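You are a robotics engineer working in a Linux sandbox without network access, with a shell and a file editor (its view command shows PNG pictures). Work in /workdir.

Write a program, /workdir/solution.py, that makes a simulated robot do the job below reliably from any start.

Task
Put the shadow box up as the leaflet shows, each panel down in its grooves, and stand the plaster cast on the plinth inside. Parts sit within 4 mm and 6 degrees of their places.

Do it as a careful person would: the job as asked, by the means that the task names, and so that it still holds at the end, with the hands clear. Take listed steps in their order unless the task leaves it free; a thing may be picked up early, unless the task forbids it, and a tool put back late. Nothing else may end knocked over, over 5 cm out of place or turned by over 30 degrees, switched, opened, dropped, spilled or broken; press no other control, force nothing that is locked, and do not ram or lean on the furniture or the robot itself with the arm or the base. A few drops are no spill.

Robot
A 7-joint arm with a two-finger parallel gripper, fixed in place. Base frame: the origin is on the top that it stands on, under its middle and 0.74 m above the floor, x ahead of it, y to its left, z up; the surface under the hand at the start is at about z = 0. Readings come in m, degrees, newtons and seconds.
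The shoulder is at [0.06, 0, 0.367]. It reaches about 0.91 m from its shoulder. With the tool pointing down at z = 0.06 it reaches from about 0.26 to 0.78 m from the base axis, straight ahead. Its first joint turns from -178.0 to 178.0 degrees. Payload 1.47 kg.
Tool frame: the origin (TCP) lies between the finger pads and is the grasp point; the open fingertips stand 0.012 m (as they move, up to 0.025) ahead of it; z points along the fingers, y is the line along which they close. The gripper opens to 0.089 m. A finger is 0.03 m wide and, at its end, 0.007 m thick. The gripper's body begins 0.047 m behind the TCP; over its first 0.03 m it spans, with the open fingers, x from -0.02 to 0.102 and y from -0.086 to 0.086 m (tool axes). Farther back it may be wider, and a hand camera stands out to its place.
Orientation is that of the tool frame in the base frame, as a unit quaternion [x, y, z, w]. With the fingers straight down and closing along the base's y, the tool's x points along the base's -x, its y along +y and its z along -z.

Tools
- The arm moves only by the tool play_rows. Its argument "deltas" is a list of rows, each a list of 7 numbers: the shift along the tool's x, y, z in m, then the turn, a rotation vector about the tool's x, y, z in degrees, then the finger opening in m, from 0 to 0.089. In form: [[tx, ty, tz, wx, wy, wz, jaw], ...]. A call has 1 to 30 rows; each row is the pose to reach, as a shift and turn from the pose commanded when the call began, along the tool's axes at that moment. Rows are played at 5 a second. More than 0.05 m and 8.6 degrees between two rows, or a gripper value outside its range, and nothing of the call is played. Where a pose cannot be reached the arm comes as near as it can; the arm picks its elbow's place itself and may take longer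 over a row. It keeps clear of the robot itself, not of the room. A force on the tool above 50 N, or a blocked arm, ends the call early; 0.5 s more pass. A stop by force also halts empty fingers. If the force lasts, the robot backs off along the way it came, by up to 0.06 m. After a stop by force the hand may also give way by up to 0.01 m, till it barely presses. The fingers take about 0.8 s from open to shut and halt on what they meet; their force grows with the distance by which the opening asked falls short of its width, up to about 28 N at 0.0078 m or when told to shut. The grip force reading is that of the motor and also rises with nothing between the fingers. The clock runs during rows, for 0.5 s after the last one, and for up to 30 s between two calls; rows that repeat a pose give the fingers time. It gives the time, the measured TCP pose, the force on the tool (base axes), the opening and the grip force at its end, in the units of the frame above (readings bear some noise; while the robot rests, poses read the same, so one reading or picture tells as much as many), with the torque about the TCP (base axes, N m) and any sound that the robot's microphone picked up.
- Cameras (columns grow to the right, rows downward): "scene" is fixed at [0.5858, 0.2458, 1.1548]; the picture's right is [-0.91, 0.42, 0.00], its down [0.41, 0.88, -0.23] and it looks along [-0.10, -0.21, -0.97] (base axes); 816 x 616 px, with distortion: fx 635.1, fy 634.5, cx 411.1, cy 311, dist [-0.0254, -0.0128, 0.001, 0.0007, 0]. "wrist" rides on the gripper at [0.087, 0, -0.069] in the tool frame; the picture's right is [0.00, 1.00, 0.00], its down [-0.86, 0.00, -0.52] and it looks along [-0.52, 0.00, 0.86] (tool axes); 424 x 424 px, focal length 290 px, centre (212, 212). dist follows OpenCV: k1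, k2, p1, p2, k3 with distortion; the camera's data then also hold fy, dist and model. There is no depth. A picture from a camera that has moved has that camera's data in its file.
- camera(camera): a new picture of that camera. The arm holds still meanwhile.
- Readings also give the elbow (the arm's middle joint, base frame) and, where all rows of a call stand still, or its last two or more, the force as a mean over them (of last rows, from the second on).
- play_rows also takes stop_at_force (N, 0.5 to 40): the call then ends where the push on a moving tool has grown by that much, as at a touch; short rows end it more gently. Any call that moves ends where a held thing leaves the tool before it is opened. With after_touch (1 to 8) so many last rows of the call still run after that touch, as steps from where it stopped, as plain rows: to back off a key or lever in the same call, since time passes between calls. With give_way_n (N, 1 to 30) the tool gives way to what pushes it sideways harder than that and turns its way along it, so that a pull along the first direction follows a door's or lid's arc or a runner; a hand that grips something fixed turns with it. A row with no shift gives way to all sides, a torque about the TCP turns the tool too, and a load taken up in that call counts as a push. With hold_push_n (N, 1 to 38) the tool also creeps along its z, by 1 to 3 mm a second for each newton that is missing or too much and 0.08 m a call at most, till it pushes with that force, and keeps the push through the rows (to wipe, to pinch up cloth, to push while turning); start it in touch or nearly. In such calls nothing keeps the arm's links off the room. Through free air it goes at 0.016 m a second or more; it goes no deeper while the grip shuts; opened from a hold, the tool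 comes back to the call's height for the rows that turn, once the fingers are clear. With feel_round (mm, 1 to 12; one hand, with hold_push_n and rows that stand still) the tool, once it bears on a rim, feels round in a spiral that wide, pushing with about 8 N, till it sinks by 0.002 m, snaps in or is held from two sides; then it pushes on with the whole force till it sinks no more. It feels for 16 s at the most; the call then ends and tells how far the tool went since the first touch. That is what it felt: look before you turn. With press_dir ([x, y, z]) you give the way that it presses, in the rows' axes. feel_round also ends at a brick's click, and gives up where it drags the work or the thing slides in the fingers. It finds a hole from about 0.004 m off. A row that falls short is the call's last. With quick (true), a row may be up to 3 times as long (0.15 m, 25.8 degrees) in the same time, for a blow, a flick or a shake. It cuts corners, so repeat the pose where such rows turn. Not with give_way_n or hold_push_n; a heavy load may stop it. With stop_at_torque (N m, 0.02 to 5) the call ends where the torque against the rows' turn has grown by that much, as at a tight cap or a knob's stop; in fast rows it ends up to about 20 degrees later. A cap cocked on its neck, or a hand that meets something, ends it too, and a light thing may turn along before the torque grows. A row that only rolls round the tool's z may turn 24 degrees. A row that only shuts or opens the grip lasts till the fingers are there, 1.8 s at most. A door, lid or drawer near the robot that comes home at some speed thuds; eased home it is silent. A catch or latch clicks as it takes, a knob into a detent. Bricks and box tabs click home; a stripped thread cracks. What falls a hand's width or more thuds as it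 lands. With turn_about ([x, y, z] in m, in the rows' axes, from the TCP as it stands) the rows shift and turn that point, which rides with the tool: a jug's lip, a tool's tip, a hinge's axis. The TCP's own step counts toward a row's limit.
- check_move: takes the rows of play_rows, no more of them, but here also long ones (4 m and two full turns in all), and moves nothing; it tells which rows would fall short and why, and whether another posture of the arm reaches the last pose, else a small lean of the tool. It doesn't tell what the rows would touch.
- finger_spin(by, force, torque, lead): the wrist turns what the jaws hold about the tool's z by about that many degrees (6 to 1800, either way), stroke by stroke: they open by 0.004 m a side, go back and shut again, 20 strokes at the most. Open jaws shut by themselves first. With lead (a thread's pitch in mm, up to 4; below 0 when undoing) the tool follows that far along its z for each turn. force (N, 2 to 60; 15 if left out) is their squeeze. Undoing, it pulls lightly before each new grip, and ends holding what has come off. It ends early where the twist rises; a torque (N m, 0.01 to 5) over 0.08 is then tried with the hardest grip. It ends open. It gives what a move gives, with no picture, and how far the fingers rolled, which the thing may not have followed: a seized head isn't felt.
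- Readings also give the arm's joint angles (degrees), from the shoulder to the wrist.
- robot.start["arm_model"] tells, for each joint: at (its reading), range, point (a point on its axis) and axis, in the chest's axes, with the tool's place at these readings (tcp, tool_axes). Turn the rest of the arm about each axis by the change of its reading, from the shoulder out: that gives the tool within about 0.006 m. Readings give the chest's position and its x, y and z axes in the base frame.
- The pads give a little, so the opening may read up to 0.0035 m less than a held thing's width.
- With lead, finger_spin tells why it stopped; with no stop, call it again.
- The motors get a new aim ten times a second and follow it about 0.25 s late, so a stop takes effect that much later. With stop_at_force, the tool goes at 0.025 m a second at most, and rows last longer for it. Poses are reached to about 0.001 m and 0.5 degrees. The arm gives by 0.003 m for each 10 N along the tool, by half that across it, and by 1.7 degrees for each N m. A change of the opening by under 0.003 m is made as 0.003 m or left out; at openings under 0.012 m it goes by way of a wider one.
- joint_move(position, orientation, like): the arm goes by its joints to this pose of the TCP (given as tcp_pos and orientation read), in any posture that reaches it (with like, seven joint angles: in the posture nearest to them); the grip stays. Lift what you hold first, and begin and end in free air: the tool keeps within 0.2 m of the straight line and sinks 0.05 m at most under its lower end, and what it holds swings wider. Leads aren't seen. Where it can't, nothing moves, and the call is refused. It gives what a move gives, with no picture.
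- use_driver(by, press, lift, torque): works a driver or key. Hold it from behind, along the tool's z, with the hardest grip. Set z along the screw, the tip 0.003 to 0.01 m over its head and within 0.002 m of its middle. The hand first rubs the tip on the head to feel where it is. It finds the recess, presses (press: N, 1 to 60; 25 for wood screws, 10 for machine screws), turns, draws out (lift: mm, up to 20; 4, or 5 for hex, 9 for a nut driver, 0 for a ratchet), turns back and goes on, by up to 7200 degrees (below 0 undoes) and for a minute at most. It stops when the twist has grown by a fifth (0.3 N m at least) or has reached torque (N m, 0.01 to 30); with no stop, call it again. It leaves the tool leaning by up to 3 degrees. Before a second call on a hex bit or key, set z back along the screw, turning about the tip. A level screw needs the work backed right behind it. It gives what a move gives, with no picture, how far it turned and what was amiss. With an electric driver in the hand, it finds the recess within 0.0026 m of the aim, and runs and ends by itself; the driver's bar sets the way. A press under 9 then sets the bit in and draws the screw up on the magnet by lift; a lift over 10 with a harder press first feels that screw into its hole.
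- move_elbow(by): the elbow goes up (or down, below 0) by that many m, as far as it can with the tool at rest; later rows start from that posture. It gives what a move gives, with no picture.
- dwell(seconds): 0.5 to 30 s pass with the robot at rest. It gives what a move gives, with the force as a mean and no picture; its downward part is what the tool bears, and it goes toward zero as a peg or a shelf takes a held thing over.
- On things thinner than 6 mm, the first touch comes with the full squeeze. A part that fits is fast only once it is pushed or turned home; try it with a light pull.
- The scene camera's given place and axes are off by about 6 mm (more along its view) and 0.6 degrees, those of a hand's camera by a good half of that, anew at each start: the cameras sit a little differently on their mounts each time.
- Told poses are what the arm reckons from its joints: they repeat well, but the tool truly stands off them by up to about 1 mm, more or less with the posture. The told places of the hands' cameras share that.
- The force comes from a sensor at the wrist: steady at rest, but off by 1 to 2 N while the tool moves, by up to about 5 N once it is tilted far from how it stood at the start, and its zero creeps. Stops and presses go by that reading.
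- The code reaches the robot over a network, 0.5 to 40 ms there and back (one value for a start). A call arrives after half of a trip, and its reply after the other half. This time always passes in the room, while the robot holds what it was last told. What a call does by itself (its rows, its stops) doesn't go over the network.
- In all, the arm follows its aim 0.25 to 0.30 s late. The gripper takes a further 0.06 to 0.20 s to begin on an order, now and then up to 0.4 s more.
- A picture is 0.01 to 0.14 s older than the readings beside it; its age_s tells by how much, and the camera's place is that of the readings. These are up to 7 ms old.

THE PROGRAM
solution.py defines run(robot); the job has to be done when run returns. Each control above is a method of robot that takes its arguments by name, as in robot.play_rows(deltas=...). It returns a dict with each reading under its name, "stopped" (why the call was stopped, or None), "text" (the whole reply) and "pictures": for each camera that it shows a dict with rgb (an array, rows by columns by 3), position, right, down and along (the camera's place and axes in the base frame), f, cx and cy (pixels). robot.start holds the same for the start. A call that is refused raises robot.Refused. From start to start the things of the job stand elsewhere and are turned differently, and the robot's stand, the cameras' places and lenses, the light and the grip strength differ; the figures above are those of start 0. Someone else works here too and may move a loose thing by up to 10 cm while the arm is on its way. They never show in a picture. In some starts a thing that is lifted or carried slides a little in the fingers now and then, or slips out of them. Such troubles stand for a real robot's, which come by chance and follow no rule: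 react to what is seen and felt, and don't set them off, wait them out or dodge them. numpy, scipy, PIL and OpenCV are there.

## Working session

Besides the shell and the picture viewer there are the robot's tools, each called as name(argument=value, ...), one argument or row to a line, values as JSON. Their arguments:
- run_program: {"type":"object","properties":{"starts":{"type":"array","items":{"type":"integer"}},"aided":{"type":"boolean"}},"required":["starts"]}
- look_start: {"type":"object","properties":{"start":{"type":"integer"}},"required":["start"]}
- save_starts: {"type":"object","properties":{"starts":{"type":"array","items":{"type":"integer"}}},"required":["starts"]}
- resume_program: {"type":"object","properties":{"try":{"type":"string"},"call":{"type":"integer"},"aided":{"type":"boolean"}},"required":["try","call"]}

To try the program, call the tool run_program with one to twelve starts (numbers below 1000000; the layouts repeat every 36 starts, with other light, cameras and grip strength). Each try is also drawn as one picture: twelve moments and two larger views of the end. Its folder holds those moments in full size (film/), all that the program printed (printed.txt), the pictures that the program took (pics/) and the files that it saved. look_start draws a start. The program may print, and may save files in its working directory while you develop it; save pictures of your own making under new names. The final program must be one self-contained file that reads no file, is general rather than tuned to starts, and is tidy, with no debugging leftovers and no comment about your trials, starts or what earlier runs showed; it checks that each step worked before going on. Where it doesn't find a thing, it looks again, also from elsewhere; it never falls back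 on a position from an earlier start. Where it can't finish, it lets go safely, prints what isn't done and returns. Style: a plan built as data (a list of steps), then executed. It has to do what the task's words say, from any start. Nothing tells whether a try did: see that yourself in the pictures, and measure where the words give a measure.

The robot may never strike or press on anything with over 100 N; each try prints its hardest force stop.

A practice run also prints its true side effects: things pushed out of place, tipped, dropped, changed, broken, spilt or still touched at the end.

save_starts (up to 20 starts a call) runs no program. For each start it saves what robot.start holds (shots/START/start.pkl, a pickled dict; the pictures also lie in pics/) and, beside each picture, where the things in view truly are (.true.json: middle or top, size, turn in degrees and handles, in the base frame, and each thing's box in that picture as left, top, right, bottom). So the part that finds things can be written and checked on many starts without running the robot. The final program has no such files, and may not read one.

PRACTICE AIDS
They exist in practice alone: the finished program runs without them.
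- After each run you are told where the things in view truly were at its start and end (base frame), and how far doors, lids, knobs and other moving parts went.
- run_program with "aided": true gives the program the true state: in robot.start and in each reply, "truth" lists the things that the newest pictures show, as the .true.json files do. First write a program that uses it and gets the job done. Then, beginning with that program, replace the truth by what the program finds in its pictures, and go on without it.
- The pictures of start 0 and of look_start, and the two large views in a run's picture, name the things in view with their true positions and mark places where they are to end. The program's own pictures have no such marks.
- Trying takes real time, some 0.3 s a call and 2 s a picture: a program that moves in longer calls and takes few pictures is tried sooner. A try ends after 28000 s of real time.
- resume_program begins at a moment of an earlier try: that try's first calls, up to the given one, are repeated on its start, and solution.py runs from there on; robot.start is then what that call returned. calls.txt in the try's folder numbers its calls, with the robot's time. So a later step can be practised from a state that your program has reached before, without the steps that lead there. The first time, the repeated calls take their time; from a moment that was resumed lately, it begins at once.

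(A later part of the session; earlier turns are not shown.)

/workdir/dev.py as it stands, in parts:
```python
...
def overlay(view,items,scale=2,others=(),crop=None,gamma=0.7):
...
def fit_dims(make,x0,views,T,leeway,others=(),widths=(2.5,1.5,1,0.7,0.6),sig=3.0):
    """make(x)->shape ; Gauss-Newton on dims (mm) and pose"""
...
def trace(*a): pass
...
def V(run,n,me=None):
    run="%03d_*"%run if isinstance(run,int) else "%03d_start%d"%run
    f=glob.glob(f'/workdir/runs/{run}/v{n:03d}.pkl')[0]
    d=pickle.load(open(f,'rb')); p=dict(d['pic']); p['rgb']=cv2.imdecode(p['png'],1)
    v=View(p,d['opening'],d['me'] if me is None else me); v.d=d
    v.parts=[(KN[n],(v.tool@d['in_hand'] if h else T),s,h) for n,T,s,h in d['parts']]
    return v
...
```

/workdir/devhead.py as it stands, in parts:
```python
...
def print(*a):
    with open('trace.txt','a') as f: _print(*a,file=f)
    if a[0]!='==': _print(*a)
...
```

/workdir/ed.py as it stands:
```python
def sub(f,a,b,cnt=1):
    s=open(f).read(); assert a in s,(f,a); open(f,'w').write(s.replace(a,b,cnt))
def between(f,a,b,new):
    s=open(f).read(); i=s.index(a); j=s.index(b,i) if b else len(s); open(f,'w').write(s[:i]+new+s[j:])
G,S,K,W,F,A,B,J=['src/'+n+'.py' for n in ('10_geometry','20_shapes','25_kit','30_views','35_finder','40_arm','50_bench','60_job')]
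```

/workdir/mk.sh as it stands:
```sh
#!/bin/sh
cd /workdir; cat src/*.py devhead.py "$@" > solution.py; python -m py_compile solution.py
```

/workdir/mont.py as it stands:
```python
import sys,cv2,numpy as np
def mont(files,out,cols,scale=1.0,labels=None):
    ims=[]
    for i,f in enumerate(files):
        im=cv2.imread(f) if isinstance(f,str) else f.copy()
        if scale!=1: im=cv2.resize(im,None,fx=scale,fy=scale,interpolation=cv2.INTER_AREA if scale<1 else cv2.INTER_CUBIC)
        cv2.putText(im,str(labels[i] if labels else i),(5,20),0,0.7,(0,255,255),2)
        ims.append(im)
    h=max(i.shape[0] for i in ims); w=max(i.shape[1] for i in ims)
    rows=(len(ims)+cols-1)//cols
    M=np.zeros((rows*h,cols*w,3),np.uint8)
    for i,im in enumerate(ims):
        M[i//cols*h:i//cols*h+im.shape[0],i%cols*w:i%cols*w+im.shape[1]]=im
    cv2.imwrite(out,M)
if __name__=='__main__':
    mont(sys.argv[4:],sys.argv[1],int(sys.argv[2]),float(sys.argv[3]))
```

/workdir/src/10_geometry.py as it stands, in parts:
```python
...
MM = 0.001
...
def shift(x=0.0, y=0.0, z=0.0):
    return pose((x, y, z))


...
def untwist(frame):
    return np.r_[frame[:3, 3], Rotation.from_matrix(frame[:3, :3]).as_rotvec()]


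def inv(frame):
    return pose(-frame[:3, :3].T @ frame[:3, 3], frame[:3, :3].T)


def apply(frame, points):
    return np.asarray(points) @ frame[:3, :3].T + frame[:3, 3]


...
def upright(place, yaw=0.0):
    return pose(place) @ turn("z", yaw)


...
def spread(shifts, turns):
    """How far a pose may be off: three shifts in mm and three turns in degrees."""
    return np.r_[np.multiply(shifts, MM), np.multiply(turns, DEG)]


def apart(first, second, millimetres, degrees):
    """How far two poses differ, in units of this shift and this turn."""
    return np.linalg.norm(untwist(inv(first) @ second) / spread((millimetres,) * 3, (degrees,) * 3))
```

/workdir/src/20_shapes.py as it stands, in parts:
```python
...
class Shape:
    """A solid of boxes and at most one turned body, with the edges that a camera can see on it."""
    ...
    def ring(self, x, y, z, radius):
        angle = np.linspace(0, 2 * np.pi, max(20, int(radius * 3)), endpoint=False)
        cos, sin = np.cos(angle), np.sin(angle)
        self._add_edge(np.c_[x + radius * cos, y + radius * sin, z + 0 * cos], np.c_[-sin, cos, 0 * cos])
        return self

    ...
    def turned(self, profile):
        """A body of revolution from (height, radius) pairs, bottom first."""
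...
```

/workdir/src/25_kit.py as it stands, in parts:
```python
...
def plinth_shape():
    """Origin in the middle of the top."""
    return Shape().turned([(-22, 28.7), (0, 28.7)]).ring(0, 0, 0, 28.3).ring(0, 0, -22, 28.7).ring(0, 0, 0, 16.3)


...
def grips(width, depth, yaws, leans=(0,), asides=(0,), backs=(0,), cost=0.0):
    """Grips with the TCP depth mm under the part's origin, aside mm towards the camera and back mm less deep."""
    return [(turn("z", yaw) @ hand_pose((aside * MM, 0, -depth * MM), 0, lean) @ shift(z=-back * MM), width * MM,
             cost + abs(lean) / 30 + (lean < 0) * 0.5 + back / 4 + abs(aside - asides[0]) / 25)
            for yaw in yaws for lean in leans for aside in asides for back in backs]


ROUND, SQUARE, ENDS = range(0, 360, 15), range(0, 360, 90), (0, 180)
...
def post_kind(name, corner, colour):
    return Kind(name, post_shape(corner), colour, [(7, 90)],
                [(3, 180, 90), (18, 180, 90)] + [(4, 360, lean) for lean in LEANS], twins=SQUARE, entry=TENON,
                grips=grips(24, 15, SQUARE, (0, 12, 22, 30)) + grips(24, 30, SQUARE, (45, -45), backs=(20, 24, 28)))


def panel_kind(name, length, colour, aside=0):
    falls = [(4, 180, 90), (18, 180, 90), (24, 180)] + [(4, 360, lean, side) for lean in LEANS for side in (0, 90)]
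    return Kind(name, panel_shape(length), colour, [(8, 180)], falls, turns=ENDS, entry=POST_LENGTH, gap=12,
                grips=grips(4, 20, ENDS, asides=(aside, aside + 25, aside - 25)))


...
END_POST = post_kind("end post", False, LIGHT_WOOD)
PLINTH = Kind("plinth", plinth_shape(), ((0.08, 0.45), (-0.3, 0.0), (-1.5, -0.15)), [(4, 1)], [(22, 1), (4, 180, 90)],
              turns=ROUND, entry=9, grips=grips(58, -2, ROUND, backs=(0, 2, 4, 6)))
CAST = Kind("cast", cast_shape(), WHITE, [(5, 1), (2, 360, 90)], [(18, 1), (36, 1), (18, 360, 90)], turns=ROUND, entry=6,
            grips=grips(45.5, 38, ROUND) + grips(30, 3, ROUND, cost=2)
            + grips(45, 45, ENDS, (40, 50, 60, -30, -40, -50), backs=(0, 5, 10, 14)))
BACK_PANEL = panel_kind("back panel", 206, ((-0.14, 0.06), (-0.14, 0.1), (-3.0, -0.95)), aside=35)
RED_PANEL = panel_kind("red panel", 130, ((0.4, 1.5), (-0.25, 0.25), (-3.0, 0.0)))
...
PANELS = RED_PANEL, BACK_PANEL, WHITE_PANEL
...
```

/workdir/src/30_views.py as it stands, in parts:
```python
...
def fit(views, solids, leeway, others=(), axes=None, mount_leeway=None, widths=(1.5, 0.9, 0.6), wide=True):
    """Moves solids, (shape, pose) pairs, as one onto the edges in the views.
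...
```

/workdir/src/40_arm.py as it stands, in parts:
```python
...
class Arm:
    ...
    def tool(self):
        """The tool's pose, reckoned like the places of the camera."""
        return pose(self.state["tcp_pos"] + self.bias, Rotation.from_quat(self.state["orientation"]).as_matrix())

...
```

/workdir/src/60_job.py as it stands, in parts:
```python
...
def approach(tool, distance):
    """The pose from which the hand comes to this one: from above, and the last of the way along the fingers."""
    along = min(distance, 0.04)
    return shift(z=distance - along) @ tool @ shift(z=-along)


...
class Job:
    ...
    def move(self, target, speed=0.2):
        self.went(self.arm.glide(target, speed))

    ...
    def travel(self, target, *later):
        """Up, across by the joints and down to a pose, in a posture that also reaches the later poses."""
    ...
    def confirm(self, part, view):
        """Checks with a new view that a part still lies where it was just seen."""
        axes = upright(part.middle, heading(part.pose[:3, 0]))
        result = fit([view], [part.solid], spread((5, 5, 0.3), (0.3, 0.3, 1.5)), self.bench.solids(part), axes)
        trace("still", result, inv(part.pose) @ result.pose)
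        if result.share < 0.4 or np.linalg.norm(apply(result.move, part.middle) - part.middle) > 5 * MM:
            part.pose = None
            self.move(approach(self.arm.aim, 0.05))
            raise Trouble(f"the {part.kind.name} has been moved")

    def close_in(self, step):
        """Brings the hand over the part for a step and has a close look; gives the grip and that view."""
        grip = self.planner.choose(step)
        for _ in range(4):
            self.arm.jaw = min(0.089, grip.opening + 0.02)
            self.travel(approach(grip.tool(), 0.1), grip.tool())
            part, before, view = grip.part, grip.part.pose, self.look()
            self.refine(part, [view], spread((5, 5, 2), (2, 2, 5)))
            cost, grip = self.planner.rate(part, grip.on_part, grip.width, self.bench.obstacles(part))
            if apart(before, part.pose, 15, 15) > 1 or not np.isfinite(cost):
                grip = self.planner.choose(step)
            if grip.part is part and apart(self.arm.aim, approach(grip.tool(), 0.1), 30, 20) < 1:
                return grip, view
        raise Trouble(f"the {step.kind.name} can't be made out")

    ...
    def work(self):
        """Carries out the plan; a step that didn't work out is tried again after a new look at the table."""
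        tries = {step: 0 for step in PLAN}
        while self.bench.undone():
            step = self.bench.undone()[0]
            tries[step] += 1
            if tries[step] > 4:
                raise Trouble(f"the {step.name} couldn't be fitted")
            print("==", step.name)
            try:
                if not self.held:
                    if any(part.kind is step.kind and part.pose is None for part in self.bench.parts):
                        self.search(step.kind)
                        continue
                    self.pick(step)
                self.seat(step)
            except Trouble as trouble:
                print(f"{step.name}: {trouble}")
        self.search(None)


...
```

View /workdir/tmp/a.png

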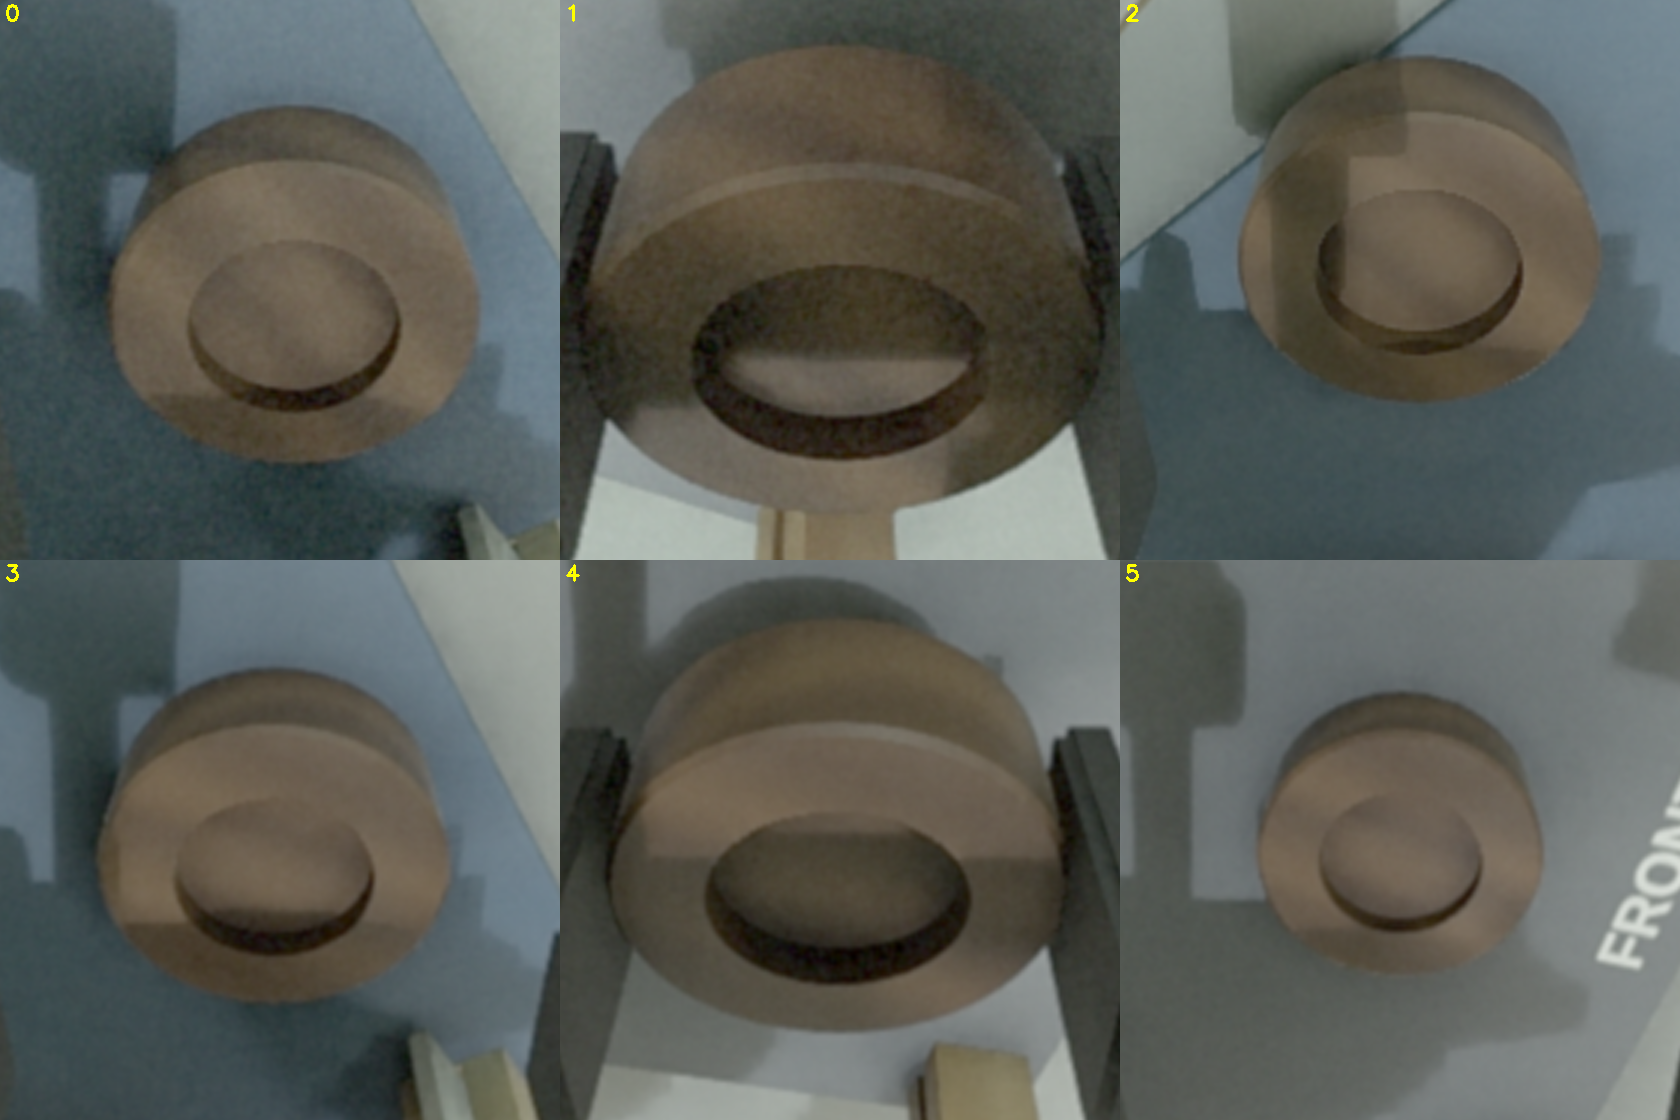

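```bash
cd /workdir; export OMP_NUM_THREADS=1; cat > t5.py <<'EOF'
from dev import *
def make(x): return Shape().turned([(x[3], x[1]), (x[0], x[1])]).ring(0, 0, x[0], x[1]).ring(0, 0, x[3], x[1]).ring(0, 0, 0, x[2])
for r,ns in (((17,96),(30,31)),((16,42),(30,31)),((17,72),None),((17,46),None)):
    if ns is None:
        ln=open(glob.glob('runs/%03d_start%d/trace.txt'%r)[0]).read().split('== plinth')[1].split('\n'); ns=sorted({int(l.split()[1][1:]) for l in ln if 'pick:' in l and 'plaster' not in l})[:2]
    vs=[V(r,n) for n in ns]
    t=[t for t in vs[0].d['truth'] if 'plinth' in t['name']][0]
    T=upright(np.array(t['centre'])+[0,0,0.011])
    x,T2,sg=fit_dims(make,[-1.5,29,16.5,-22],vs,T,spread((2,2,0.3),(0.1,0.1,0.01)),widths=(3,2,1.5,1,0.7))
    print(r,x,sg,(T2-T)[:3,3]*1000)
    for v in vs:
        for name,sh in (('old',PLINTH.shape),('new',make([-1.5,29,16.5,-22])),('fit',make(x))):
            f=fit([v],[(sh,T2)],spread((3,3,3),(2,2,1))); print('   ',name,'%.2f'%f.share,untwist(inv(T2)@f.pose)/U)
EOF
python -u t5.py
```

```text
(17, 96) [ -0.98  28.6   16.44 -20.93] [0.13 0.06 0.05 0.27] [-1.28 -1.57  2.46]
    old 0.77 [ 0.21 -0.1   0.05  0.67  1.   -0.01]
    new 0.82 [-0.69  0.39 -1.36  0.27  0.16  0.  ]
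    fit 0.86 [ 0.24 -0.07  0.54 -0.06 -0.33  0.  ]
    old 0.55 [-0.54  0.01 -1.24  1.66  1.48  0.01]
    new 0.75 [-1.22  0.61 -1.53  0.27  0.5   0.  ]
    fit 0.80 [-0.15  0.05 -0.24  0.04  0.18  0.  ]
(16, 42) [ -1.04  29.01  16.65 -21.56] [0.14 0.06 0.06 0.26] [ 0.48  1.03 -0.08]
    old 0.76 [ 0.98 -0.64  1.75  0.67  1.03 -0.01]
    new 0.79 [-0.05  0.01  0.33 -0.09 -0.18 -0.  ]
    fit 0.82 [-0.09  0.06 -0.11 -0.24 -0.34 -0.  ]
    old 0.53 [ 1.02 -0.66  0.98  1.23  2.08 -0.01]
    new 0.71 [ 0.06 -0.04  0.42  0.05  0.15  0.  ]
    fit 0.74 [ 0.07 -0.03  0.11 -0.04  0.08 -0.  ]
(17, 72) [ -0.9   28.9   16.59 -20.94] [0.13 0.06 0.06 0.26] [-0.22  0.    0.57]
    old 0.76 [ 0.3  -0.48  0.5   0.61  0.46  0.01]
    new 0.77 [-0.15 -0.22 -0.31 -0.3   1.07 -0.01]
    fit 0.79 [ 0.04 -0.2   0.02 -0.37 -0.01 -0.01]
    old 0.57 [ 0.07 -0.19 -0.1   1.01  0.74  0.03]
    new 0.75 [-0.49  0.14 -0.29 -0.08  0.71 -0.  ]
    fit 0.80 [-0.06  0.12 -0.11 -0.02  0.22 -0.  ]
(17, 46) [ -0.9   29.33  16.93 -20.09] [0.18 0.07 0.07 0.29] [-1.45 -0.32 -1.2 ]
    old 0.56 [ 1.34  0.18  2.24 -1.87  2.52  0.  ]
    new 0.61 [ 0.47  0.34  1.05 -1.97  1.86  0.01]
    fit 0.64 [-0.21  0.48 -0.54 -2.38  0.6   0.  ]
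    old 0.46 [ 0.65 -0.63  0.16 -1.4   4.23  0.03]
    new 0.61 [ 0.38 -0.02  0.88 -3.25  3.07  0.  ]
    fit 0.59 [ 0.02 -0.02  0.08 -3.47  2.05  0.01]
```

```bash
cd /workdir; python - <<'EOF'
from ed import *
sub(K,'Shape().turned([(-22, 28.7), (0, 28.7)]).ring(0, 0, 0, 28.3).ring(0, 0, -22, 28.7).ring(0, 0, 0, 16.3)','Shape().turned([(-21.4, 29), (-1, 29)]).ring(0, 0, -1, 29).ring(0, 0, -21.2, 29).ring(0, 0, 0, 16.6)')
sub(K,'grips=grips(58, -2, ROUND, backs=(0, 2, 4, 6)))','grips=grips(58, -2, ROUND, backs=(0, 3)) + grips(58, 11, ROUND, (15, 30, 45), backs=(15, 19)))')
sub(K,'asides=(aside, aside + 25, aside - 25)))','asides=[aside, *np.linspace(-1, 1, 7) * (length / 2 - 24)]))')
sub(K,'''             cost + abs(lean) / 30 + (lean < 0) * 0.5 + back / 4 + abs''','''             cost + abs(lean) / 30 + (lean < 0) * 0.5 + abs(back - backs[0]) / 4 + abs''')
sub(K,"grips(24, 30, SQUARE, (45, -45), backs=(20, 24, 28))","grips(24, 30, SQUARE, (45, -45), backs=(20, 24, 28), cost=4)")
sub(K,"grips(58, 11, ROUND, (15, 30, 45), backs=(15, 19))","grips(58, 11, ROUND, (15, 30, 45), backs=(15, 19), cost=1)")
sub(J,"if result.share < 0.4 or np.linalg.norm(apply(result.move, part.middle) - part.middle) > 5 * MM:","""if result.sought > 30 and (result.share < 0.35 or np.linalg.norm(apply(result.move, part.middle) - part.middle) > 6 * MM):""")
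sub(J,'''            self.travel(approach(grip.tool(), 0.1), grip.tool())
''','''            over = approach(grip.tool(), 0.1)
            self.travel(over @ shift(y=np.copysign(0.06, over[2, 1])) if step.kind in PANELS else over, grip.tool())
''')
sub(J,'''apart(self.arm.aim, approach(grip.tool(), 0.1), 30, 20) < 1:
''','''apart(over, approach(grip.tool(), 0.1), 30, 20) < 1:
                self.move(approach(grip.tool(), 0.1))
''')
sub(J,'''            tries[step] += 1
            if tries[step] > 4:''','''            tries[step] += 1
            if tries[step] > 8:''')
EOF
./mk.sh
```

```text
(no output)
```

run_program(
  starts=[96,53,73,74,75,76,77,79,80,81],
  aided=true,
)

```text
start 96: the simulator could not run this start; take another

start 53: the program ran to its end; ended at 767 s after 546 calls; force stops 0; side effects: stage cast is still touched; picture: runs/018_start53/film.png
truly, at the start (base frame, m): stage floor middle [0.416, 0.06, 0.014], turned 40.0 degrees; corner post middle [0.79, -0.121, 0.099], turned 135.0 degrees; corner post middle [0.698, -0.213, 0.099], turned 135.0 degrees; end post middle [0.744, -0.167, 0.099], turned 135.0 degrees; end post middle [0.652, -0.259, 0.099], turned 135.0 degrees; back panel middle [0.138, 0.348, 0.083], turned -140.0 degrees; side panel middle [0.196, 0.279, 0.083], turned -140.0 degrees; side panel middle [0.254, 0.21, 0.083], turned -140.0 degrees; tie rail middle [0.731, -0.123, 0.011], turned 44.0 degrees; tie rail middle [0.572, -0.296, 0.011], turned -31.0 degrees; roof shade middle [0.568, -0.069, 0.017], turned -135.0 degrees; turning plinth middle [0.347, 0.364, 0.017], turned 48.0 degrees; plaster cast middle [0.139, 0.514, 0.023], turned 32.0 degrees; parts board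 middle [0.225, 0.306, 0.014], turned 130.0 degrees
truly, at the end (base frame, m): stage floor middle [0.416, 0.06, 0.014], turned 40.0 degrees; corner post middle [0.455, 0.186, 0.096], turned -51.0 degrees; corner post middle [0.285, 0.046, 0.096], turned 39.0 degrees; end post middle [0.546, 0.074, 0.096], turned -140.0 degrees; end post middle [0.377, -0.065, 0.096], turned -141.0 degrees; back panel middle [0.138, 0.348, 0.083], turned -140.0 degrees; side panel middle [0.196, 0.279, 0.083], turned -140.0 degrees; side panel middle [0.254, 0.21, 0.083], turned -140.0 degrees; tie rail middle [0.731, -0.123, 0.011], turned 44.0 degrees; tie rail middle [0.572, -0.296, 0.011], turned -31.0 degrees; roof shade middle [0.568, -0.069, 0.017], turned -135.0 degrees; turning plinth middle [0.424, 0.051, 0.029], turned -19.0 degrees; plaster cast middle [0.425, 0.054, 0.105], turned 55.0 degrees; parts board middle [0.632, -0.133, 0.011], turned 135.0 degrees; parts board middle [0.225, 0.306, 0.014], turned 130.0 degrees; leaflet middle [0.383, -0.348, 0.133], turned 132.0 degrees
plaster cast: the cast doesn't go into its place
plaster cast: the cast doesn't go into its place
plaster cast: the cast doesn't go into its place
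plaster cast: the cast doesn't go into its place
plaster cast: the cast doesn't go into its place
plaster cast: the cast doesn't go into its place
plaster cast: the cast doesn't go into its place
plaster cast: the cast doesn't go into its place
stopped: the plaster cast couldn't be fitted
not done: plaster cast
not done: back panel
not done: red panel
not done: white panel
not done: left tie rail
not done: right tie rail
not done: roof shade

start 73: the program ran to its end; ended at 326 s after 200 calls; force stops 0; side effects: none; picture: runs/018_start73/film.png
truly, at the start (base frame, m): stage floor middle [0.434, 0.099, 0.014], turned 112.0 degrees; corner post middle [0.794, -0.132, 0.099], turned 138.0 degrees; corner post middle [0.707, -0.229, 0.099], turned 138.0 degrees; end post middle [0.751, -0.181, 0.099], turned 138.0 degrees; end post middle [0.664, -0.277, 0.099], turned 138.0 degrees; back panel middle [0.121, 0.366, 0.083], turned -134.0 degrees; side panel middle [0.186, 0.304, 0.083], turned -134.0 degrees; side panel middle [0.251, 0.242, 0.083], turned -134.0 degrees; tie rail middle [0.705, -0.172, 0.011], turned -130.0 degrees; tie rail middle [0.741, -0.022, 0.009], turned -31.0 degrees; roof shade middle [0.57, -0.092, 0.017], turned -132.0 degrees; turning plinth middle [0.244, 0.49, 0.017], turned 126.0 degrees; plaster cast middle [0.274, 0.397, 0.052], turned 47.0 degrees; leaflet middle [0.35, -0.337, 0.133], turned 119.0 degrees; parts board middle [0.637, -0.152, 0.011], turned 138.0 degrees
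truly, at the end (base frame, m): stage floor middle [0.434, 0.099, 0.014], turned 112.0 degrees; corner post middle [0.325, 0.174, 0.096], turned 22.0 degrees; corner post middle [0.408, -0.03, 0.096], turned 112.0 degrees; end post middle [0.459, 0.229, 0.096], turned -68.0 degrees; end post middle [0.542, 0.024, 0.096], turned -67.0 degrees; back panel middle [0.121, 0.366, 0.083], turned -134.0 degrees; side panel middle [0.186, 0.304, 0.083], turned -134.0 degrees; side panel middle [0.251, 0.242, 0.083], turned -134.0 degrees; tie rail middle [0.705, -0.172, 0.011], turned -130.0 degrees; tie rail middle [0.741, -0.022, 0.009], turned -31.0 degrees; roof shade middle [0.57, -0.092, 0.017], turned -132.0 degrees; turning plinth middle [0.445, 0.103, 0.029], turned 58.0 degrees; plaster cast middle [0.445, 0.103, 0.08], turned 159.0 degrees; leaflet middle [0.35, -0.337, 0.133], turned 119.0 degrees
back panel: the back panel isn't where it was
back panel: a move was refused (it found no way there; nothing moved)
back panel: a move was refused (it found no way there; nothing moved)
back panel: a move was refused (it found no way there; nothing moved)
back panel: a move was refused (it found no way there; nothing moved)
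back panel: a move was refused (it found no way there; nothing moved)
back panel: a move was refused (it found no way there; nothing moved)
stopped: the back panel couldn't be fitted
not done: back panel
not done: red panel
not done: white panel
not done: left tie rail
not done: right tie rail
not done: roof shade

start 74: the simulator could not run this start; take another

start 75: the simulator could not run this start; take another

start 76: the program ran to its end; ended at 313 s after 196 calls; force stops 0; side effects: none; picture: runs/018_start76/film.png
truly, at the start (base frame, m): stage floor middle [0.339, -0.246, 0.014], turned 12.0 degrees; corner post middle [0.459, -0.667, 0.099], turned 82.0 degrees; corner post middle [0.33, -0.649, 0.099], turned 82.0 degrees; end post middle [0.395, -0.658, 0.099], turned 82.0 degrees; end post middle [0.266, -0.639, 0.099], turned 82.0 degrees; back panel middle [0.327, 0.139, 0.083], turned 178.0 degrees; side panel middle [0.324, 0.049, 0.083], turned 178.0 degrees; side panel middle [0.322, -0.041, 0.083], turned 178.0 degrees; tie rail middle [0.201, -0.657, 0.011], turned -82.0 degrees; tie rail middle [0.335, -0.578, 0.011], turned -180.0 degrees; roof shade middle [0.368, -0.458, 0.017], turned 172.0 degrees; turning plinth middle [0.485, 0.055, 0.017], turned -39.0 degrees; plaster cast middle [0.508, 0.161, 0.052], turned -72.0 degrees; parts board middle [0.364, 0.05, 0.014], turned 88.0 degrees; parts board middle [0.355, -0.547, 0.011], turned 82.0 degrees
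truly, at the end (base frame, m): stage floor middle [0.339, -0.246, 0.014], turned 12.0 degrees; corner post middle [0.432, -0.153, 0.096], turned -78.0 degrees; corner post middle [0.217, -0.199, 0.096], turned 12.0 degrees; end post middle [0.462, -0.293, 0.096], turned -168.0 degrees; end post middle [0.247, -0.34, 0.096], turned -168.0 degrees; back panel middle [0.327, 0.139, 0.083], turned 178.0 degrees; side panel middle [0.324, 0.049, 0.083], turned 178.0 degrees; side panel middle [0.322, -0.041, 0.083], turned 178.0 degrees; tie rail middle [0.201, -0.657, 0.011], turned -82.0 degrees; tie rail middle [0.335, -0.578, 0.011], turned -180.0 degrees; roof shade middle [0.368, -0.458, 0.017], turned 172.0 degrees; turning plinth middle [0.341, -0.258, 0.029], turned -101.0 degrees; plaster cast middle [0.341, -0.258, 0.08], turned -60.0 degrees; parts board middle [0.364, 0.05, 0.014], turned 88.0 degrees
back panel: the back panel isn't where it was
back panel: the back panel isn't where it was
back panel: the back panel isn't where it was
back panel: the back panel isn't where it was
stopped: the back panel couldn't be fitted
not done: back panel
not done: red panel
not done: white panel
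not done: left tie rail
not done: right tie rail
not done: roof shade

start 77: the program ran to its end; ended at 635 s after 478 calls; force stops 0; side effects: none; picture: runs/018_start77/film.png
truly, at the start (base frame, m): stage floor middle [0.383, -0.239, 0.014], turned -172.0 degrees; corner post middle [0.451, -0.616, 0.099], turned 94.0 degrees; corner post middle [0.321, -0.624, 0.099], turned 94.0 degrees; end post middle [0.386, -0.62, 0.099], turned 94.0 degrees; end post middle [0.256, -0.628, 0.099], turned 94.0 degrees; back panel middle [0.32, 0.151, 0.083], turned 179.0 degrees; side panel middle [0.318, 0.061, 0.083], turned 179.0 degrees; side panel middle [0.316, -0.029, 0.083], turned 179.0 degrees; tie rail middle [0.347, -0.56, 0.011], turned -176.0 degrees; tie rail middle [0.208, -0.641, 0.011], turned 98.0 degrees; roof shade middle [0.319, -0.429, 0.017], turned -176.0 degrees; turning plinth middle [0.523, -0.026, 0.015], turned -78.0 degrees; plaster cast middle [0.44, 0.066, 0.052], turned 124.0 degrees; parts board middle [0.325, -0.519, 0.011], turned 94.0 degrees; leaflet middle [-0.007, -0.5, 0.133], turned 85.0 degrees
truly, at the end (base frame, m): stage floor middle [0.383, -0.239, 0.014], turned -172.0 degrees; corner post middle [0.285, -0.327, 0.096], turned 99.0 degrees; corner post middle [0.503, -0.294, 0.096], turned -172.0 degrees; end post middle [0.264, -0.184, 0.096], turned 9.0 degrees; end post middle [0.482, -0.151, 0.096], turned 9.0 degrees; back panel middle [0.32, 0.151, 0.083], turned 179.0 degrees; side panel middle [0.318, 0.061, 0.083], turned 179.0 degrees; side panel middle [0.316, -0.029, 0.083], turned 179.0 degrees; tie rail middle [0.347, -0.56, 0.011], turned -176.0 degrees; tie rail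 middle [0.208, -0.641, 0.011], turned 98.0 degrees; roof shade middle [0.319, -0.429, 0.017], turned -176.0 degrees; turning plinth middle [0.381, -0.227, 0.029], turned 36.0 degrees; plaster cast middle [0.382, -0.226, 0.08], turned -33.0 degrees; parts board middle [0.358, 0.062, 0.014], turned 89.0 degrees
front left post: the arm was stopped: the arm fell short
front left post: the end post doesn't go into its place
front left post: the end post doesn't go into its place
front left post: the end post doesn't go into its place
front left post: the end post doesn't go into its place
front left post: the end post doesn't go into its place
back panel: the back panel isn't where it was
back panel: the back panel isn't where it was
back panel: the back panel isn't where it was
back panel: the back panel isn't where it was
stopped: the back panel couldn't be fitted
not done: back panel
not done: red panel
not done: white panel
not done: left tie rail
not done: right tie rail
not done: roof shade

start 79: the simulator could not run this start; take another

start 80: the program ran to its end; ended at 394 s after 236 calls; force stops 0; side effects: none; picture: runs/018_start80/film.png
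truly, at the start (base frame, m): stage floor middle [0.419, -0.174, 0.014], turned 83.0 degrees; corner post middle [0.497, -0.574, 0.099], turned 92.0 degrees; corner post middle [0.367, -0.578, 0.099], turned 92.0 degrees; end post middle [0.432, -0.576, 0.099], turned 92.0 degrees; end post middle [0.302, -0.58, 0.099], turned 92.0 degrees; back panel middle [0.315, 0.208, 0.083], turned 180.0 degrees; side panel middle [0.315, 0.118, 0.083], turned 180.0 degrees; side panel middle [0.315, 0.028, 0.083], turned 180.0 degrees; tie rail middle [0.347, -0.509, 0.011], turned 180.0 degrees; tie rail middle [0.393, -0.459, 0.011], turned -178.0 degrees; roof shade middle [0.371, -0.384, 0.017], turned -178.0 degrees; turning plinth middle [0.492, 0.098, 0.017], turned 135.0 degrees; plaster cast middle [0.345, 0.17, 0.052], turned -176.0 degrees; parts board middle [0.355, 0.12, 0.014], turned 90.0 degrees
truly, at the end (base frame, m): stage floor middle [0.419, -0.174, 0.014], turned 83.0 degrees; corner post middle [0.36, -0.056, 0.096], turned -7.0 degrees; corner post middle [0.335, -0.276, 0.096], turned 84.0 degrees; end post middle [0.478, -0.292, 0.096], turned -97.0 degrees; end post middle [0.503, -0.073, 0.096], turned -97.0 degrees; back panel middle [0.315, 0.208, 0.083], turned 180.0 degrees; side panel middle [0.315, 0.118, 0.083], turned 180.0 degrees; side panel middle [0.315, 0.028, 0.083], turned 180.0 degrees; tie rail middle [0.347, -0.509, 0.011], turned 180.0 degrees; tie rail middle [0.393, -0.459, 0.011], turned -178.0 degrees; roof shade middle [0.371, -0.384, 0.017], turned -178.0 degrees; turning plinth middle [0.432, -0.175, 0.029], turned 114.0 degrees; plaster cast middle [0.432, -0.175, 0.08], turned -70.0 degrees; parts board middle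 [0.355, 0.12, 0.014], turned 90.0 degrees
plaster cast: the cast slipped out of the fingers
back panel: the back panel isn't where it was
back panel: the back panel isn't where it was
back panel: the back panel isn't where it was
back panel: the back panel isn't where it was
stopped: the back panel couldn't be fitted
not done: back panel
not done: red panel
not done: white panel
not done: left tie rail
not done: right tie rail
not done: roof shade

start 81: the program ran to its end; ended at 357 s after 217 calls; force stops 0; side effects: none; picture: runs/018_start81/film.png
truly, at the start (base frame, m): stage floor middle [0.379, -0.108, 0.014], turned 18.0 degrees; corner post middle [0.448, -0.532, 0.099], turned 85.0 degrees; corner post middle [0.319, -0.52, 0.099], turned 85.0 degrees; end post middle [0.384, -0.526, 0.099], turned 85.0 degrees; end post middle [0.254, -0.514, 0.099], turned 85.0 degrees; back panel middle [0.315, 0.258, 0.083], turned 180.0 degrees; side panel middle [0.315, 0.168, 0.083], turned 180.0 degrees; side panel middle [0.315, 0.078, 0.083], turned 180.0 degrees; tie rail middle [0.32, -0.466, 0.011], turned -3.0 degrees; tie rail middle [0.36, -0.405, 0.011], turned 175.0 degrees; roof shade middle [0.347, -0.328, 0.017], turned 175.0 degrees; turning plinth middle [0.504, 0.166, 0.017], turned 67.0 degrees; plaster cast middle [0.489, 0.287, 0.052], turned -148.0 degrees; parts board middle [0.355, 0.17, 0.014], turned 90.0 degrees
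truly, at the end (base frame, m): stage floor middle [0.38, -0.108, 0.014], turned 18.0 degrees; corner post middle [0.461, -0.005, 0.096], turned -72.0 degrees; corner post middle [0.252, -0.074, 0.096], turned 18.0 degrees; end post middle [0.297, -0.211, 0.096], turned -161.0 degrees; end post middle [0.507, -0.142, 0.096], turned -162.0 degrees; back panel middle [0.315, 0.258, 0.083], turned 180.0 degrees; side panel middle [0.315, 0.168, 0.083], turned 180.0 degrees; side panel middle [0.315, 0.078, 0.083], turned 180.0 degrees; tie rail middle [0.32, -0.466, 0.011], turned -3.0 degrees; tie rail middle [0.36, -0.405, 0.011], turned 175.0 degrees; roof shade middle [0.347, -0.328, 0.017], turned 175.0 degrees; turning plinth middle [0.383, -0.12, 0.029], turned -170.0 degrees; plaster cast middle [0.382, -0.12, 0.08], turned -124.0 degrees
back right post: the arm was stopped: the arm fell short
back panel: the back panel isn't where it was
back panel: the back panel isn't where it was
back panel: the back panel has been moved
back panel: the back panel isn't where it was
stopped: the back panel couldn't be fitted
not done: back panel
not done: red panel
not done: white panel
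not done: left tie rail
not done: right tie rail
not done: roof shade
```

```bash
cd /workdir; ls runs | grep 018; export OMP_NUM_THREADS=1; for s in 76 73; do grep -A14 -m1 "== back panel" runs/018_start$s/trace.txt | grep -v review| cut -c1-140; done; echo; grep -A22 -m1 "== plaster" runs/018_start53/trace.txt | cut -c1-140;  echo; grep -A26 -m1 "== front left" runs/018_start77/trace.txt | cut -c1-140; echo; grep -A22 -m1 "== plaster" runs/018_start80/trace.txt | grep -v review | cut -c1-140;  echo; grep -A12 -m1 "== back right" runs/018_start81/trace.txt | cut -c1-140
```

```text
018_start53
018_start73
018_start74
018_start75
018_start76
018_start77
018_start79
018_start80
018_start81
018_start96
== back panel
  t246 v37 choose: 0.0380 [ 35. 0. -20. 180. 0. 0.] 0.0280
  t252 v38 pick: share 0.27 sup 140 [ 4.11 0.78 -0.12 1.64 0.03 1. ]
back panel: the back panel isn't where it was
== back panel
  t258 v41 find: back panel 1.2468 [326.36 135.46 149.17 1.84 -4.76 178.82]
  t258 v41    fit: share 0.40 sup 358 [326.26 137.85 149.37 2.03 -2.74 179.31]
== back panel
== back panel
  t271 v40 choose: 0.0354 [ 35. 0. -20. 180. 0. 0.] 0.0280
  t277 v41 pick: share 0.32 sup 149 [10.29 -1.59 -0.08 1.98 -0.07 0.03]
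back panel: the back panel isn't where it was
== back panel
  t285 v44 find: back panel 1.1094 [120.82 363.07 148.68 2.18 0.76 46.76]
  t285 v44    fit: share 0.34 sup 294 [120.4 364.65 148.77 1.89 0.64 46.38]

== plaster cast
  t229 v33 choose: 4.2840 [ -3.83 0. -41.79 0. 130. 0. ] 0.0610
  t239 v34 pick: share 0.83 sup 114 [-1.2 -2.3 0.25 2.74 -0.12 0.01]
  t241 v35 still: share 0.65 sup 216 [-0.6 -0.5 -0.38 -0.19 -0.34 0.03]
  t241 v35 pick: share 0.65 sup 330 [-0.52 -0.94 -0.27 0.19 -0.38 0. ]
  t248 v35 grip: 0.0448 [0.1, -0.1, 0.0]
  t258 v36 TRUTH: plaster cast [0.01 1.04 2.56] 0
  t258 v36 held: share 0.52 sup 179 [ 0.08 -0.47 0.2 0.16 3.44 -0.18]
  t258 v36 wider: share 0.52 sup 179 [ 0.06 -0.47 0.23 0.16 3.66 -0.18]
  t258 v36 built: share 0.79 sup 914 [ 1.54 -0.53 0.17 -0. 0.05 0.11]
  t258 v36    back left post: share 0.79 sup 327 [-0.08  0.07]
  t258 v36    back right post: share 0.82 sup 329 [0.36 0.57]
  t258 v36    plinth: share 0.70 sup 163 [0.   0.14]
  t260 v36 above: [  0.44  -0.19 -11.99]
  t262 v36 enter: [-0.12  0.19 -5.88] [-0.3, 0.0, 0.8] True
  t265 v37 TRUTH: plaster cast [-0.79  1.3   2.62] 4
  t265 v37 held: share 0.52 sup 178 [-0.47 -0.01 0.2 -0. 1.17 -0.01]
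  t265 v37 wider: share 0.52 sup 180 [-0.58 0. 0.29 0.02 1.68 -0.04]
  t265 v37 built: share 0.77 sup 931 [ 1.05 -0.61 0.25 0.01 0.06 0.09]
  t265 v37    back left post: share 0.78 sup 337 [-0.11  0.12]
  t265 v37    back right post: share 0.82 sup 338 [0.39 0.61]
  t265 v37    plinth: share 0.60 sup 201 [0.01 0.1 ]
  t267 v37 above: [  1.08   0.13 -11.73]

== front left post
  t104 v20 choose: 0.0034 [ 0. 0. -15. 180. 0. 0.] 0.0400
  t110 v21 pick: share 0.87 sup 114 [-1.54 0.33 1.72 0.04 0.04 93.81]
  t110 v21 choose: 0.0030 [ 0. 0. -15. 127.28 127.28 0. ] 0.0400
  t118 v22 pick: share 0.92 sup 80 [ 0.49 -0.88 0.17 0.44 0.17 -0.12]
  t121 v23 still: share 0.83 sup 115 [ 0.28 0.69 0.18 -0.07 -0.04 -0.18]
  t121 v23 pick: share 0.77 sup 196 [ 0.16 0.16 -0.27 0.04 -0.04 -0.38]
  t127 v23 grip: 0.0241 [0.1, 0.2, 0.2]
  t139 v24 TRUTH: end post [-15.91   0.97  20.68] 1
  t139 v24 held: share 0.71 sup 83 [-14.7 0.43 2.65 0.17 -1.21 -0.21]
  t139 v24 built: share 0.81 sup 350 [-0.65 0.35 0.01 -0. -0.02 -0.02]
  t139 v24    back left post: share 0.94 sup 23 [-0.28  0.  ]
  t139 v24    back right post: share 0.70 sup 82 [ 0.15 -0.07]
front left post: the arm was stopped: the arm fell short
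== front left post
  t143 v25 TRUTH: end post [-7.36  0.95 14.33] 7
  t143 v25 held: share 0.62 sup 78 [-3.26 0.22 0.01 0.22 -2.84 -0.04]
  t143 v25 built: share 0.83 sup 350 [-0.64 0.34 0.01 -0. -0.01 -0.02]
  t143 v25    back right post: share 0.70 sup 93 [ 0.1  -0.06]
  t145 v25 above: [ -0.78  -2.27 -20.  ]
  t148 v25 enter: [ 0.81 -3.73 -5.64] [-0.5, 0.3, 0.5] True
  t150 v26 TRUTH: end post [-2.89  1.01 -7.79] 12
  t150 v26 held: share 0.53 sup 73 [ 2.67 -0.68 -0.46 -0.74 -6.78 -0.03]
  t150 v26 wider: share 0.81 sup 70 [ 8.9 -0.26 -2.15 -0.32 -12.04 0.11]
  t150 v26 built: share 0.84 sup 341 [-0.6 0.65 0.01 -0. -0.01 -0.09]
  t150 v26    back right post: share 0.73 sup 100 [ 0.07 -0.03]
  t152 v26 above: [  0.35  -3.93 -19.38]

== plaster cast
  t235 v35 choose: 2.2480 [ 0. 0. -3. 127.28 127.28 0. ] 0.0460
  t243 v36 pick: share 0.97 sup 45 [ 2.83 -0.44 0.81 -0.01 1.13 0.04]
  t246 v37 still: share 0.00 sup 0 [ 0. 0. 0. 0. -0. 0.]
  t246 v37 pick: share 0.97 sup 45 [-0.01 0.16 0.25 -0.03 0.19 -0. ]
  t251 v37 grip: 0.0293 [-0.6, -0.3, 0.3]
  t252 v37 LOST: time_s: 252.3; tcp_pos: [0.3462, 0.1711, 0.1249]; orientation: [0.708, 0.706, 0.0, 0.0]; force: [-0.7, -0.5, 0.1]; wrist_to
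plaster cast: the cast slipped out of the fingers
== plaster cast
  t260 v40 find: cast 1.6268 [345.93 170.81 98.62 -0.15 -1.66 5.27]
  t260 v40    fit: share 0.70 sup 31 [346.58 171.89 95.54 0.33 -0.74 5.27]
== plaster cast
  t260 v40 choose: 2.1400 [ 0. 0. -3. 127.28 127.28 0. ] 0.0460
  t274 v41 pick: share 0.98 sup 46 [ 1.37 -0.97 1.89 -0.15 0.53 0.08]
  t277 v42 still: share 0.00 sup 0 [0. 0. 0. 0. 0. 0.]
  t277 v42 pick: share 0.98 sup 46 [ 0.02 0.33 0.51 -0.08 0.09 -0. ]

== back right post
  t80 v16 choose: 0.0084 [ 0. 0. -15. 127.28 127.28 0. ] 0.0400
  t90 v17 pick: share 0.89 sup 82 [-0.84 -0.36 -0.52 -0.52 -0.09 -1.29]
  t93 v18 still: share 0.87 sup 115 [-0.12 0.28 -0.06 -0.04 0.08 -0.22]
  t93 v18 pick: share 0.86 sup 198 [-0.1 -0.08 -0.36 0.11 0.03 -0.08]
  t100 v18 grip: 0.0239 [0.0, 0.3, 0.1]
  t111 v19 TRUTH: corner post [-0.65  0.19 14.9 ] 1
  t111 v19 held: share 0.65 sup 87 [-3.26 0.27 1.05 0.53 2.75 -0.06]
  t111 v19 built: share 0.96 sup 257 [-0.59 0.37 -0.01 0. -0. -0.08]
back right post: the arm was stopped: the arm fell short
== back right post
  t114 v20 TRUTH: corner post [-1.34  0.26 13.75] 4
  t114 v20 held: share 0.60 sup 103 [ 2.06 -0.29 -2.41 -0.11 -2.76 0.45]
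```

```bash
cd /workdir; export OMP_NUM_THREADS=1; python -u -c "
from dev import *
ims=[]
for r,n,ks in (((18,76),38,(BACK_PANEL,)),((18,73),41,(BACK_PANEL,)),((18,53),37,(CAST,)),((16,42),36,(CAST,)),((18,77),24,(END_POST,)),((16,42),44,(RED_PANEL,))):
    v=V(r,n); ims.append(overlay(v,[(k.shape,T) for k,T,s,h in v.parts if k in ks and (h or k is BACK_PANEL)],1.4,gamma=0.55))
    print([T[:3,3] for k,T,s,h in v.parts if k in ks], [(t['centre'],t['size'],t['tilt']) for t in v.d['truth'] if t['name'].endswith(ks[0].name)])
mont(ims,'tmp/a.png',3)
"; grep "back panel" -A1 runs/018_start76/trace.txt | head -3
```

```text
[array([0.33, 0.14, 0.16])] [([0.327, 0.139, 0.083], [0.206, 0.004, 0.149], 2)]
[array([0.12, 0.36, 0.16])] [([0.121, 0.366, 0.083], [0.206, 0.004, 0.149], 2)]
[array([0.42, 0.05, 0.15])] [([0.42, 0.052, 0.105], [0.046, 0.046, 0.091], 4)]
[array([ 0.36, -0.24,  0.15])] [([0.362, -0.239, 0.105], [0.046, 0.046, 0.091], 0)]
[array([ 0.39, -0.62,  0.17]), array([ 0.48, -0.15,  0.2 ])] [([0.386, -0.62, 0.099], [0.024, 0.024, 0.184], 0), ([0.484, -0.168, 0.11], [0.024, 0.024, 0.184], 1)]
[array([ 0.3 , -0.2 ,  0.35])] []
  t35 v12 find: back panel 1.1779 [325.86 138.1 156.09 -0.55 -0.31 -0.19]
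  t35 v12    fit: share 0.53 sup 120 [326.08 135.24 156.96 1.8 0.01 -1.29]
--
```

View /workdir/tmp/a.png

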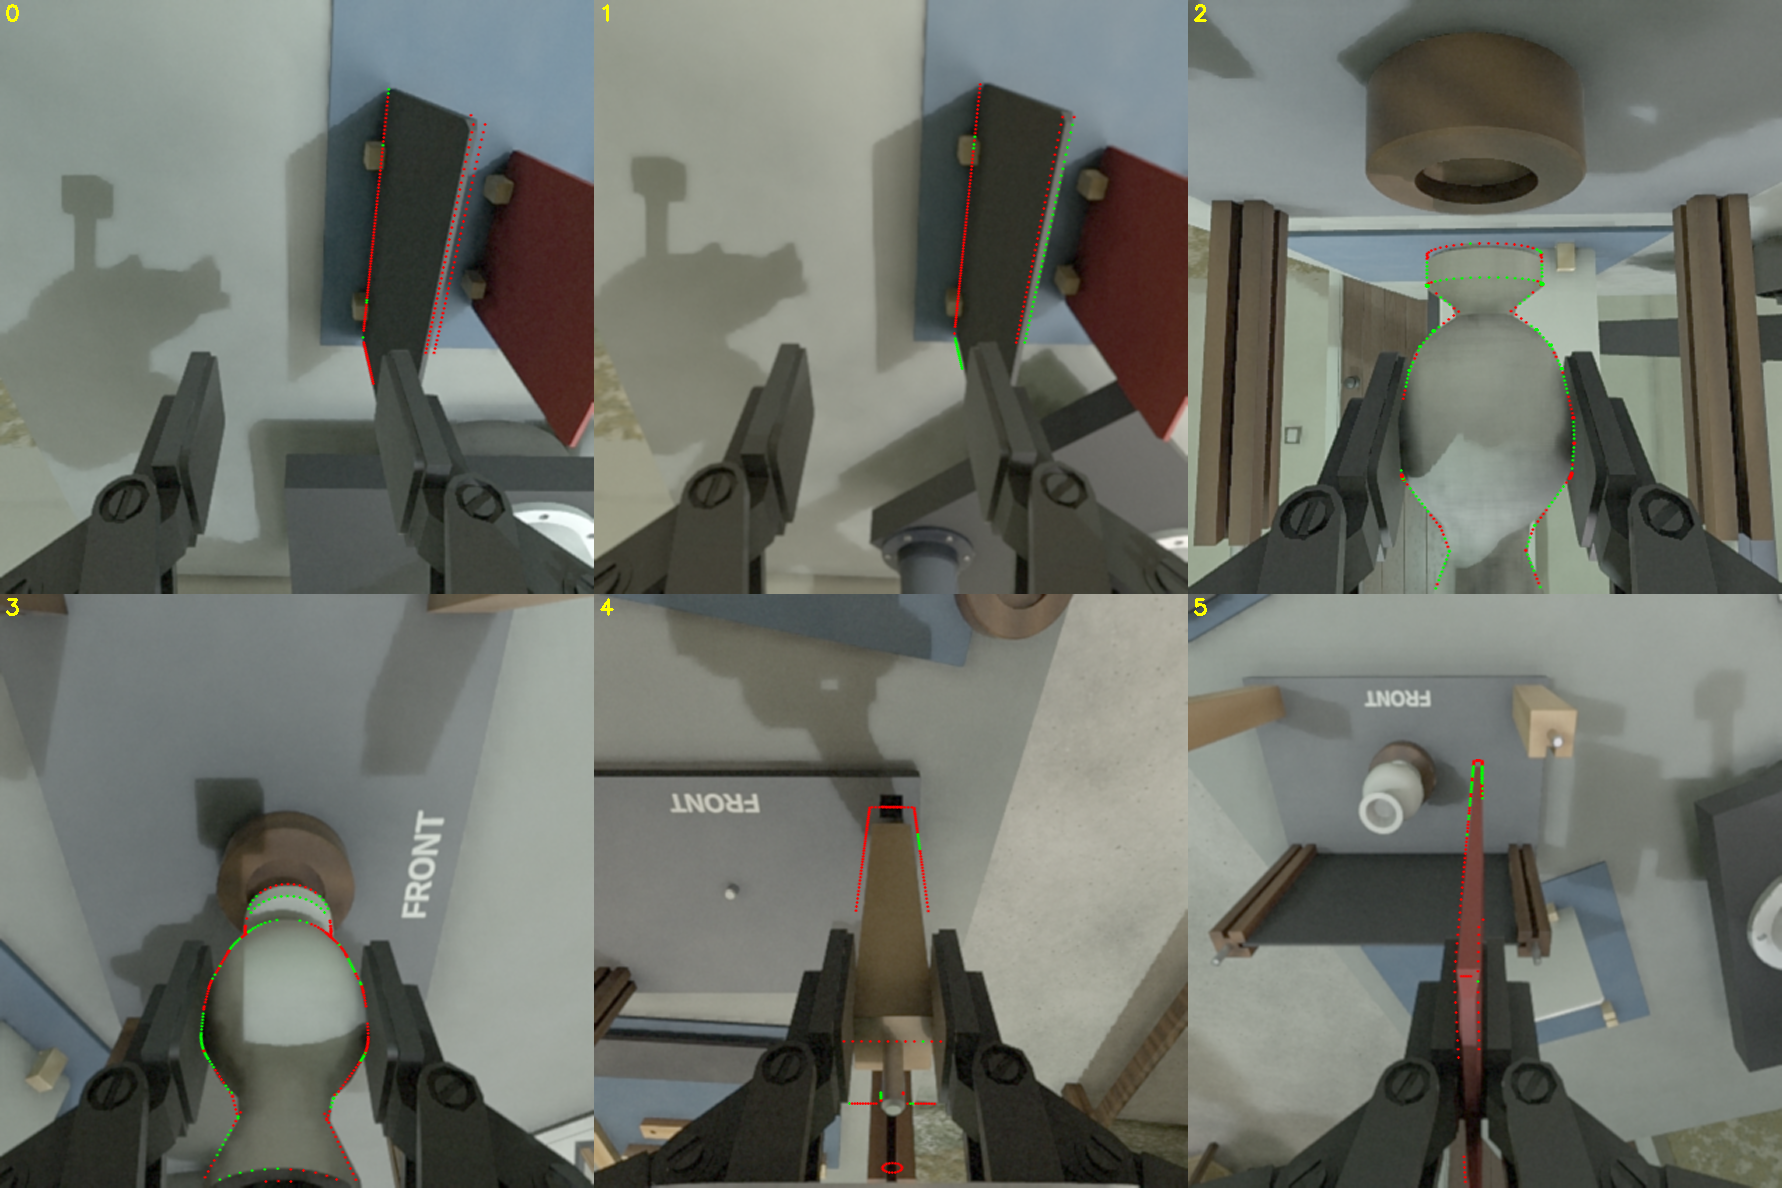

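```bash
cd /workdir; export OMP_NUM_THREADS=1; python -u -c "
from dev import *
ims=[]
v=V((18,76),38); ims.append(overlay(v,[],6,gamma=0.5,crop=(250,50,360,160)))
v=V((17,72),int(open('runs/017_start72/trace.txt').read().split('== red panel')[1].split('side:')[0].split()[-1][1:])); ims.append(overlay(v,[],4,gamma=0.6,crop=(130,200,295,365)))
v=V((18,53),37); ims.append(overlay(v,[],3,gamma=1,crop=(110,160,330,380)))
mont(ims,'tmp/a.png',3)
"
```

```text
(no output)
```

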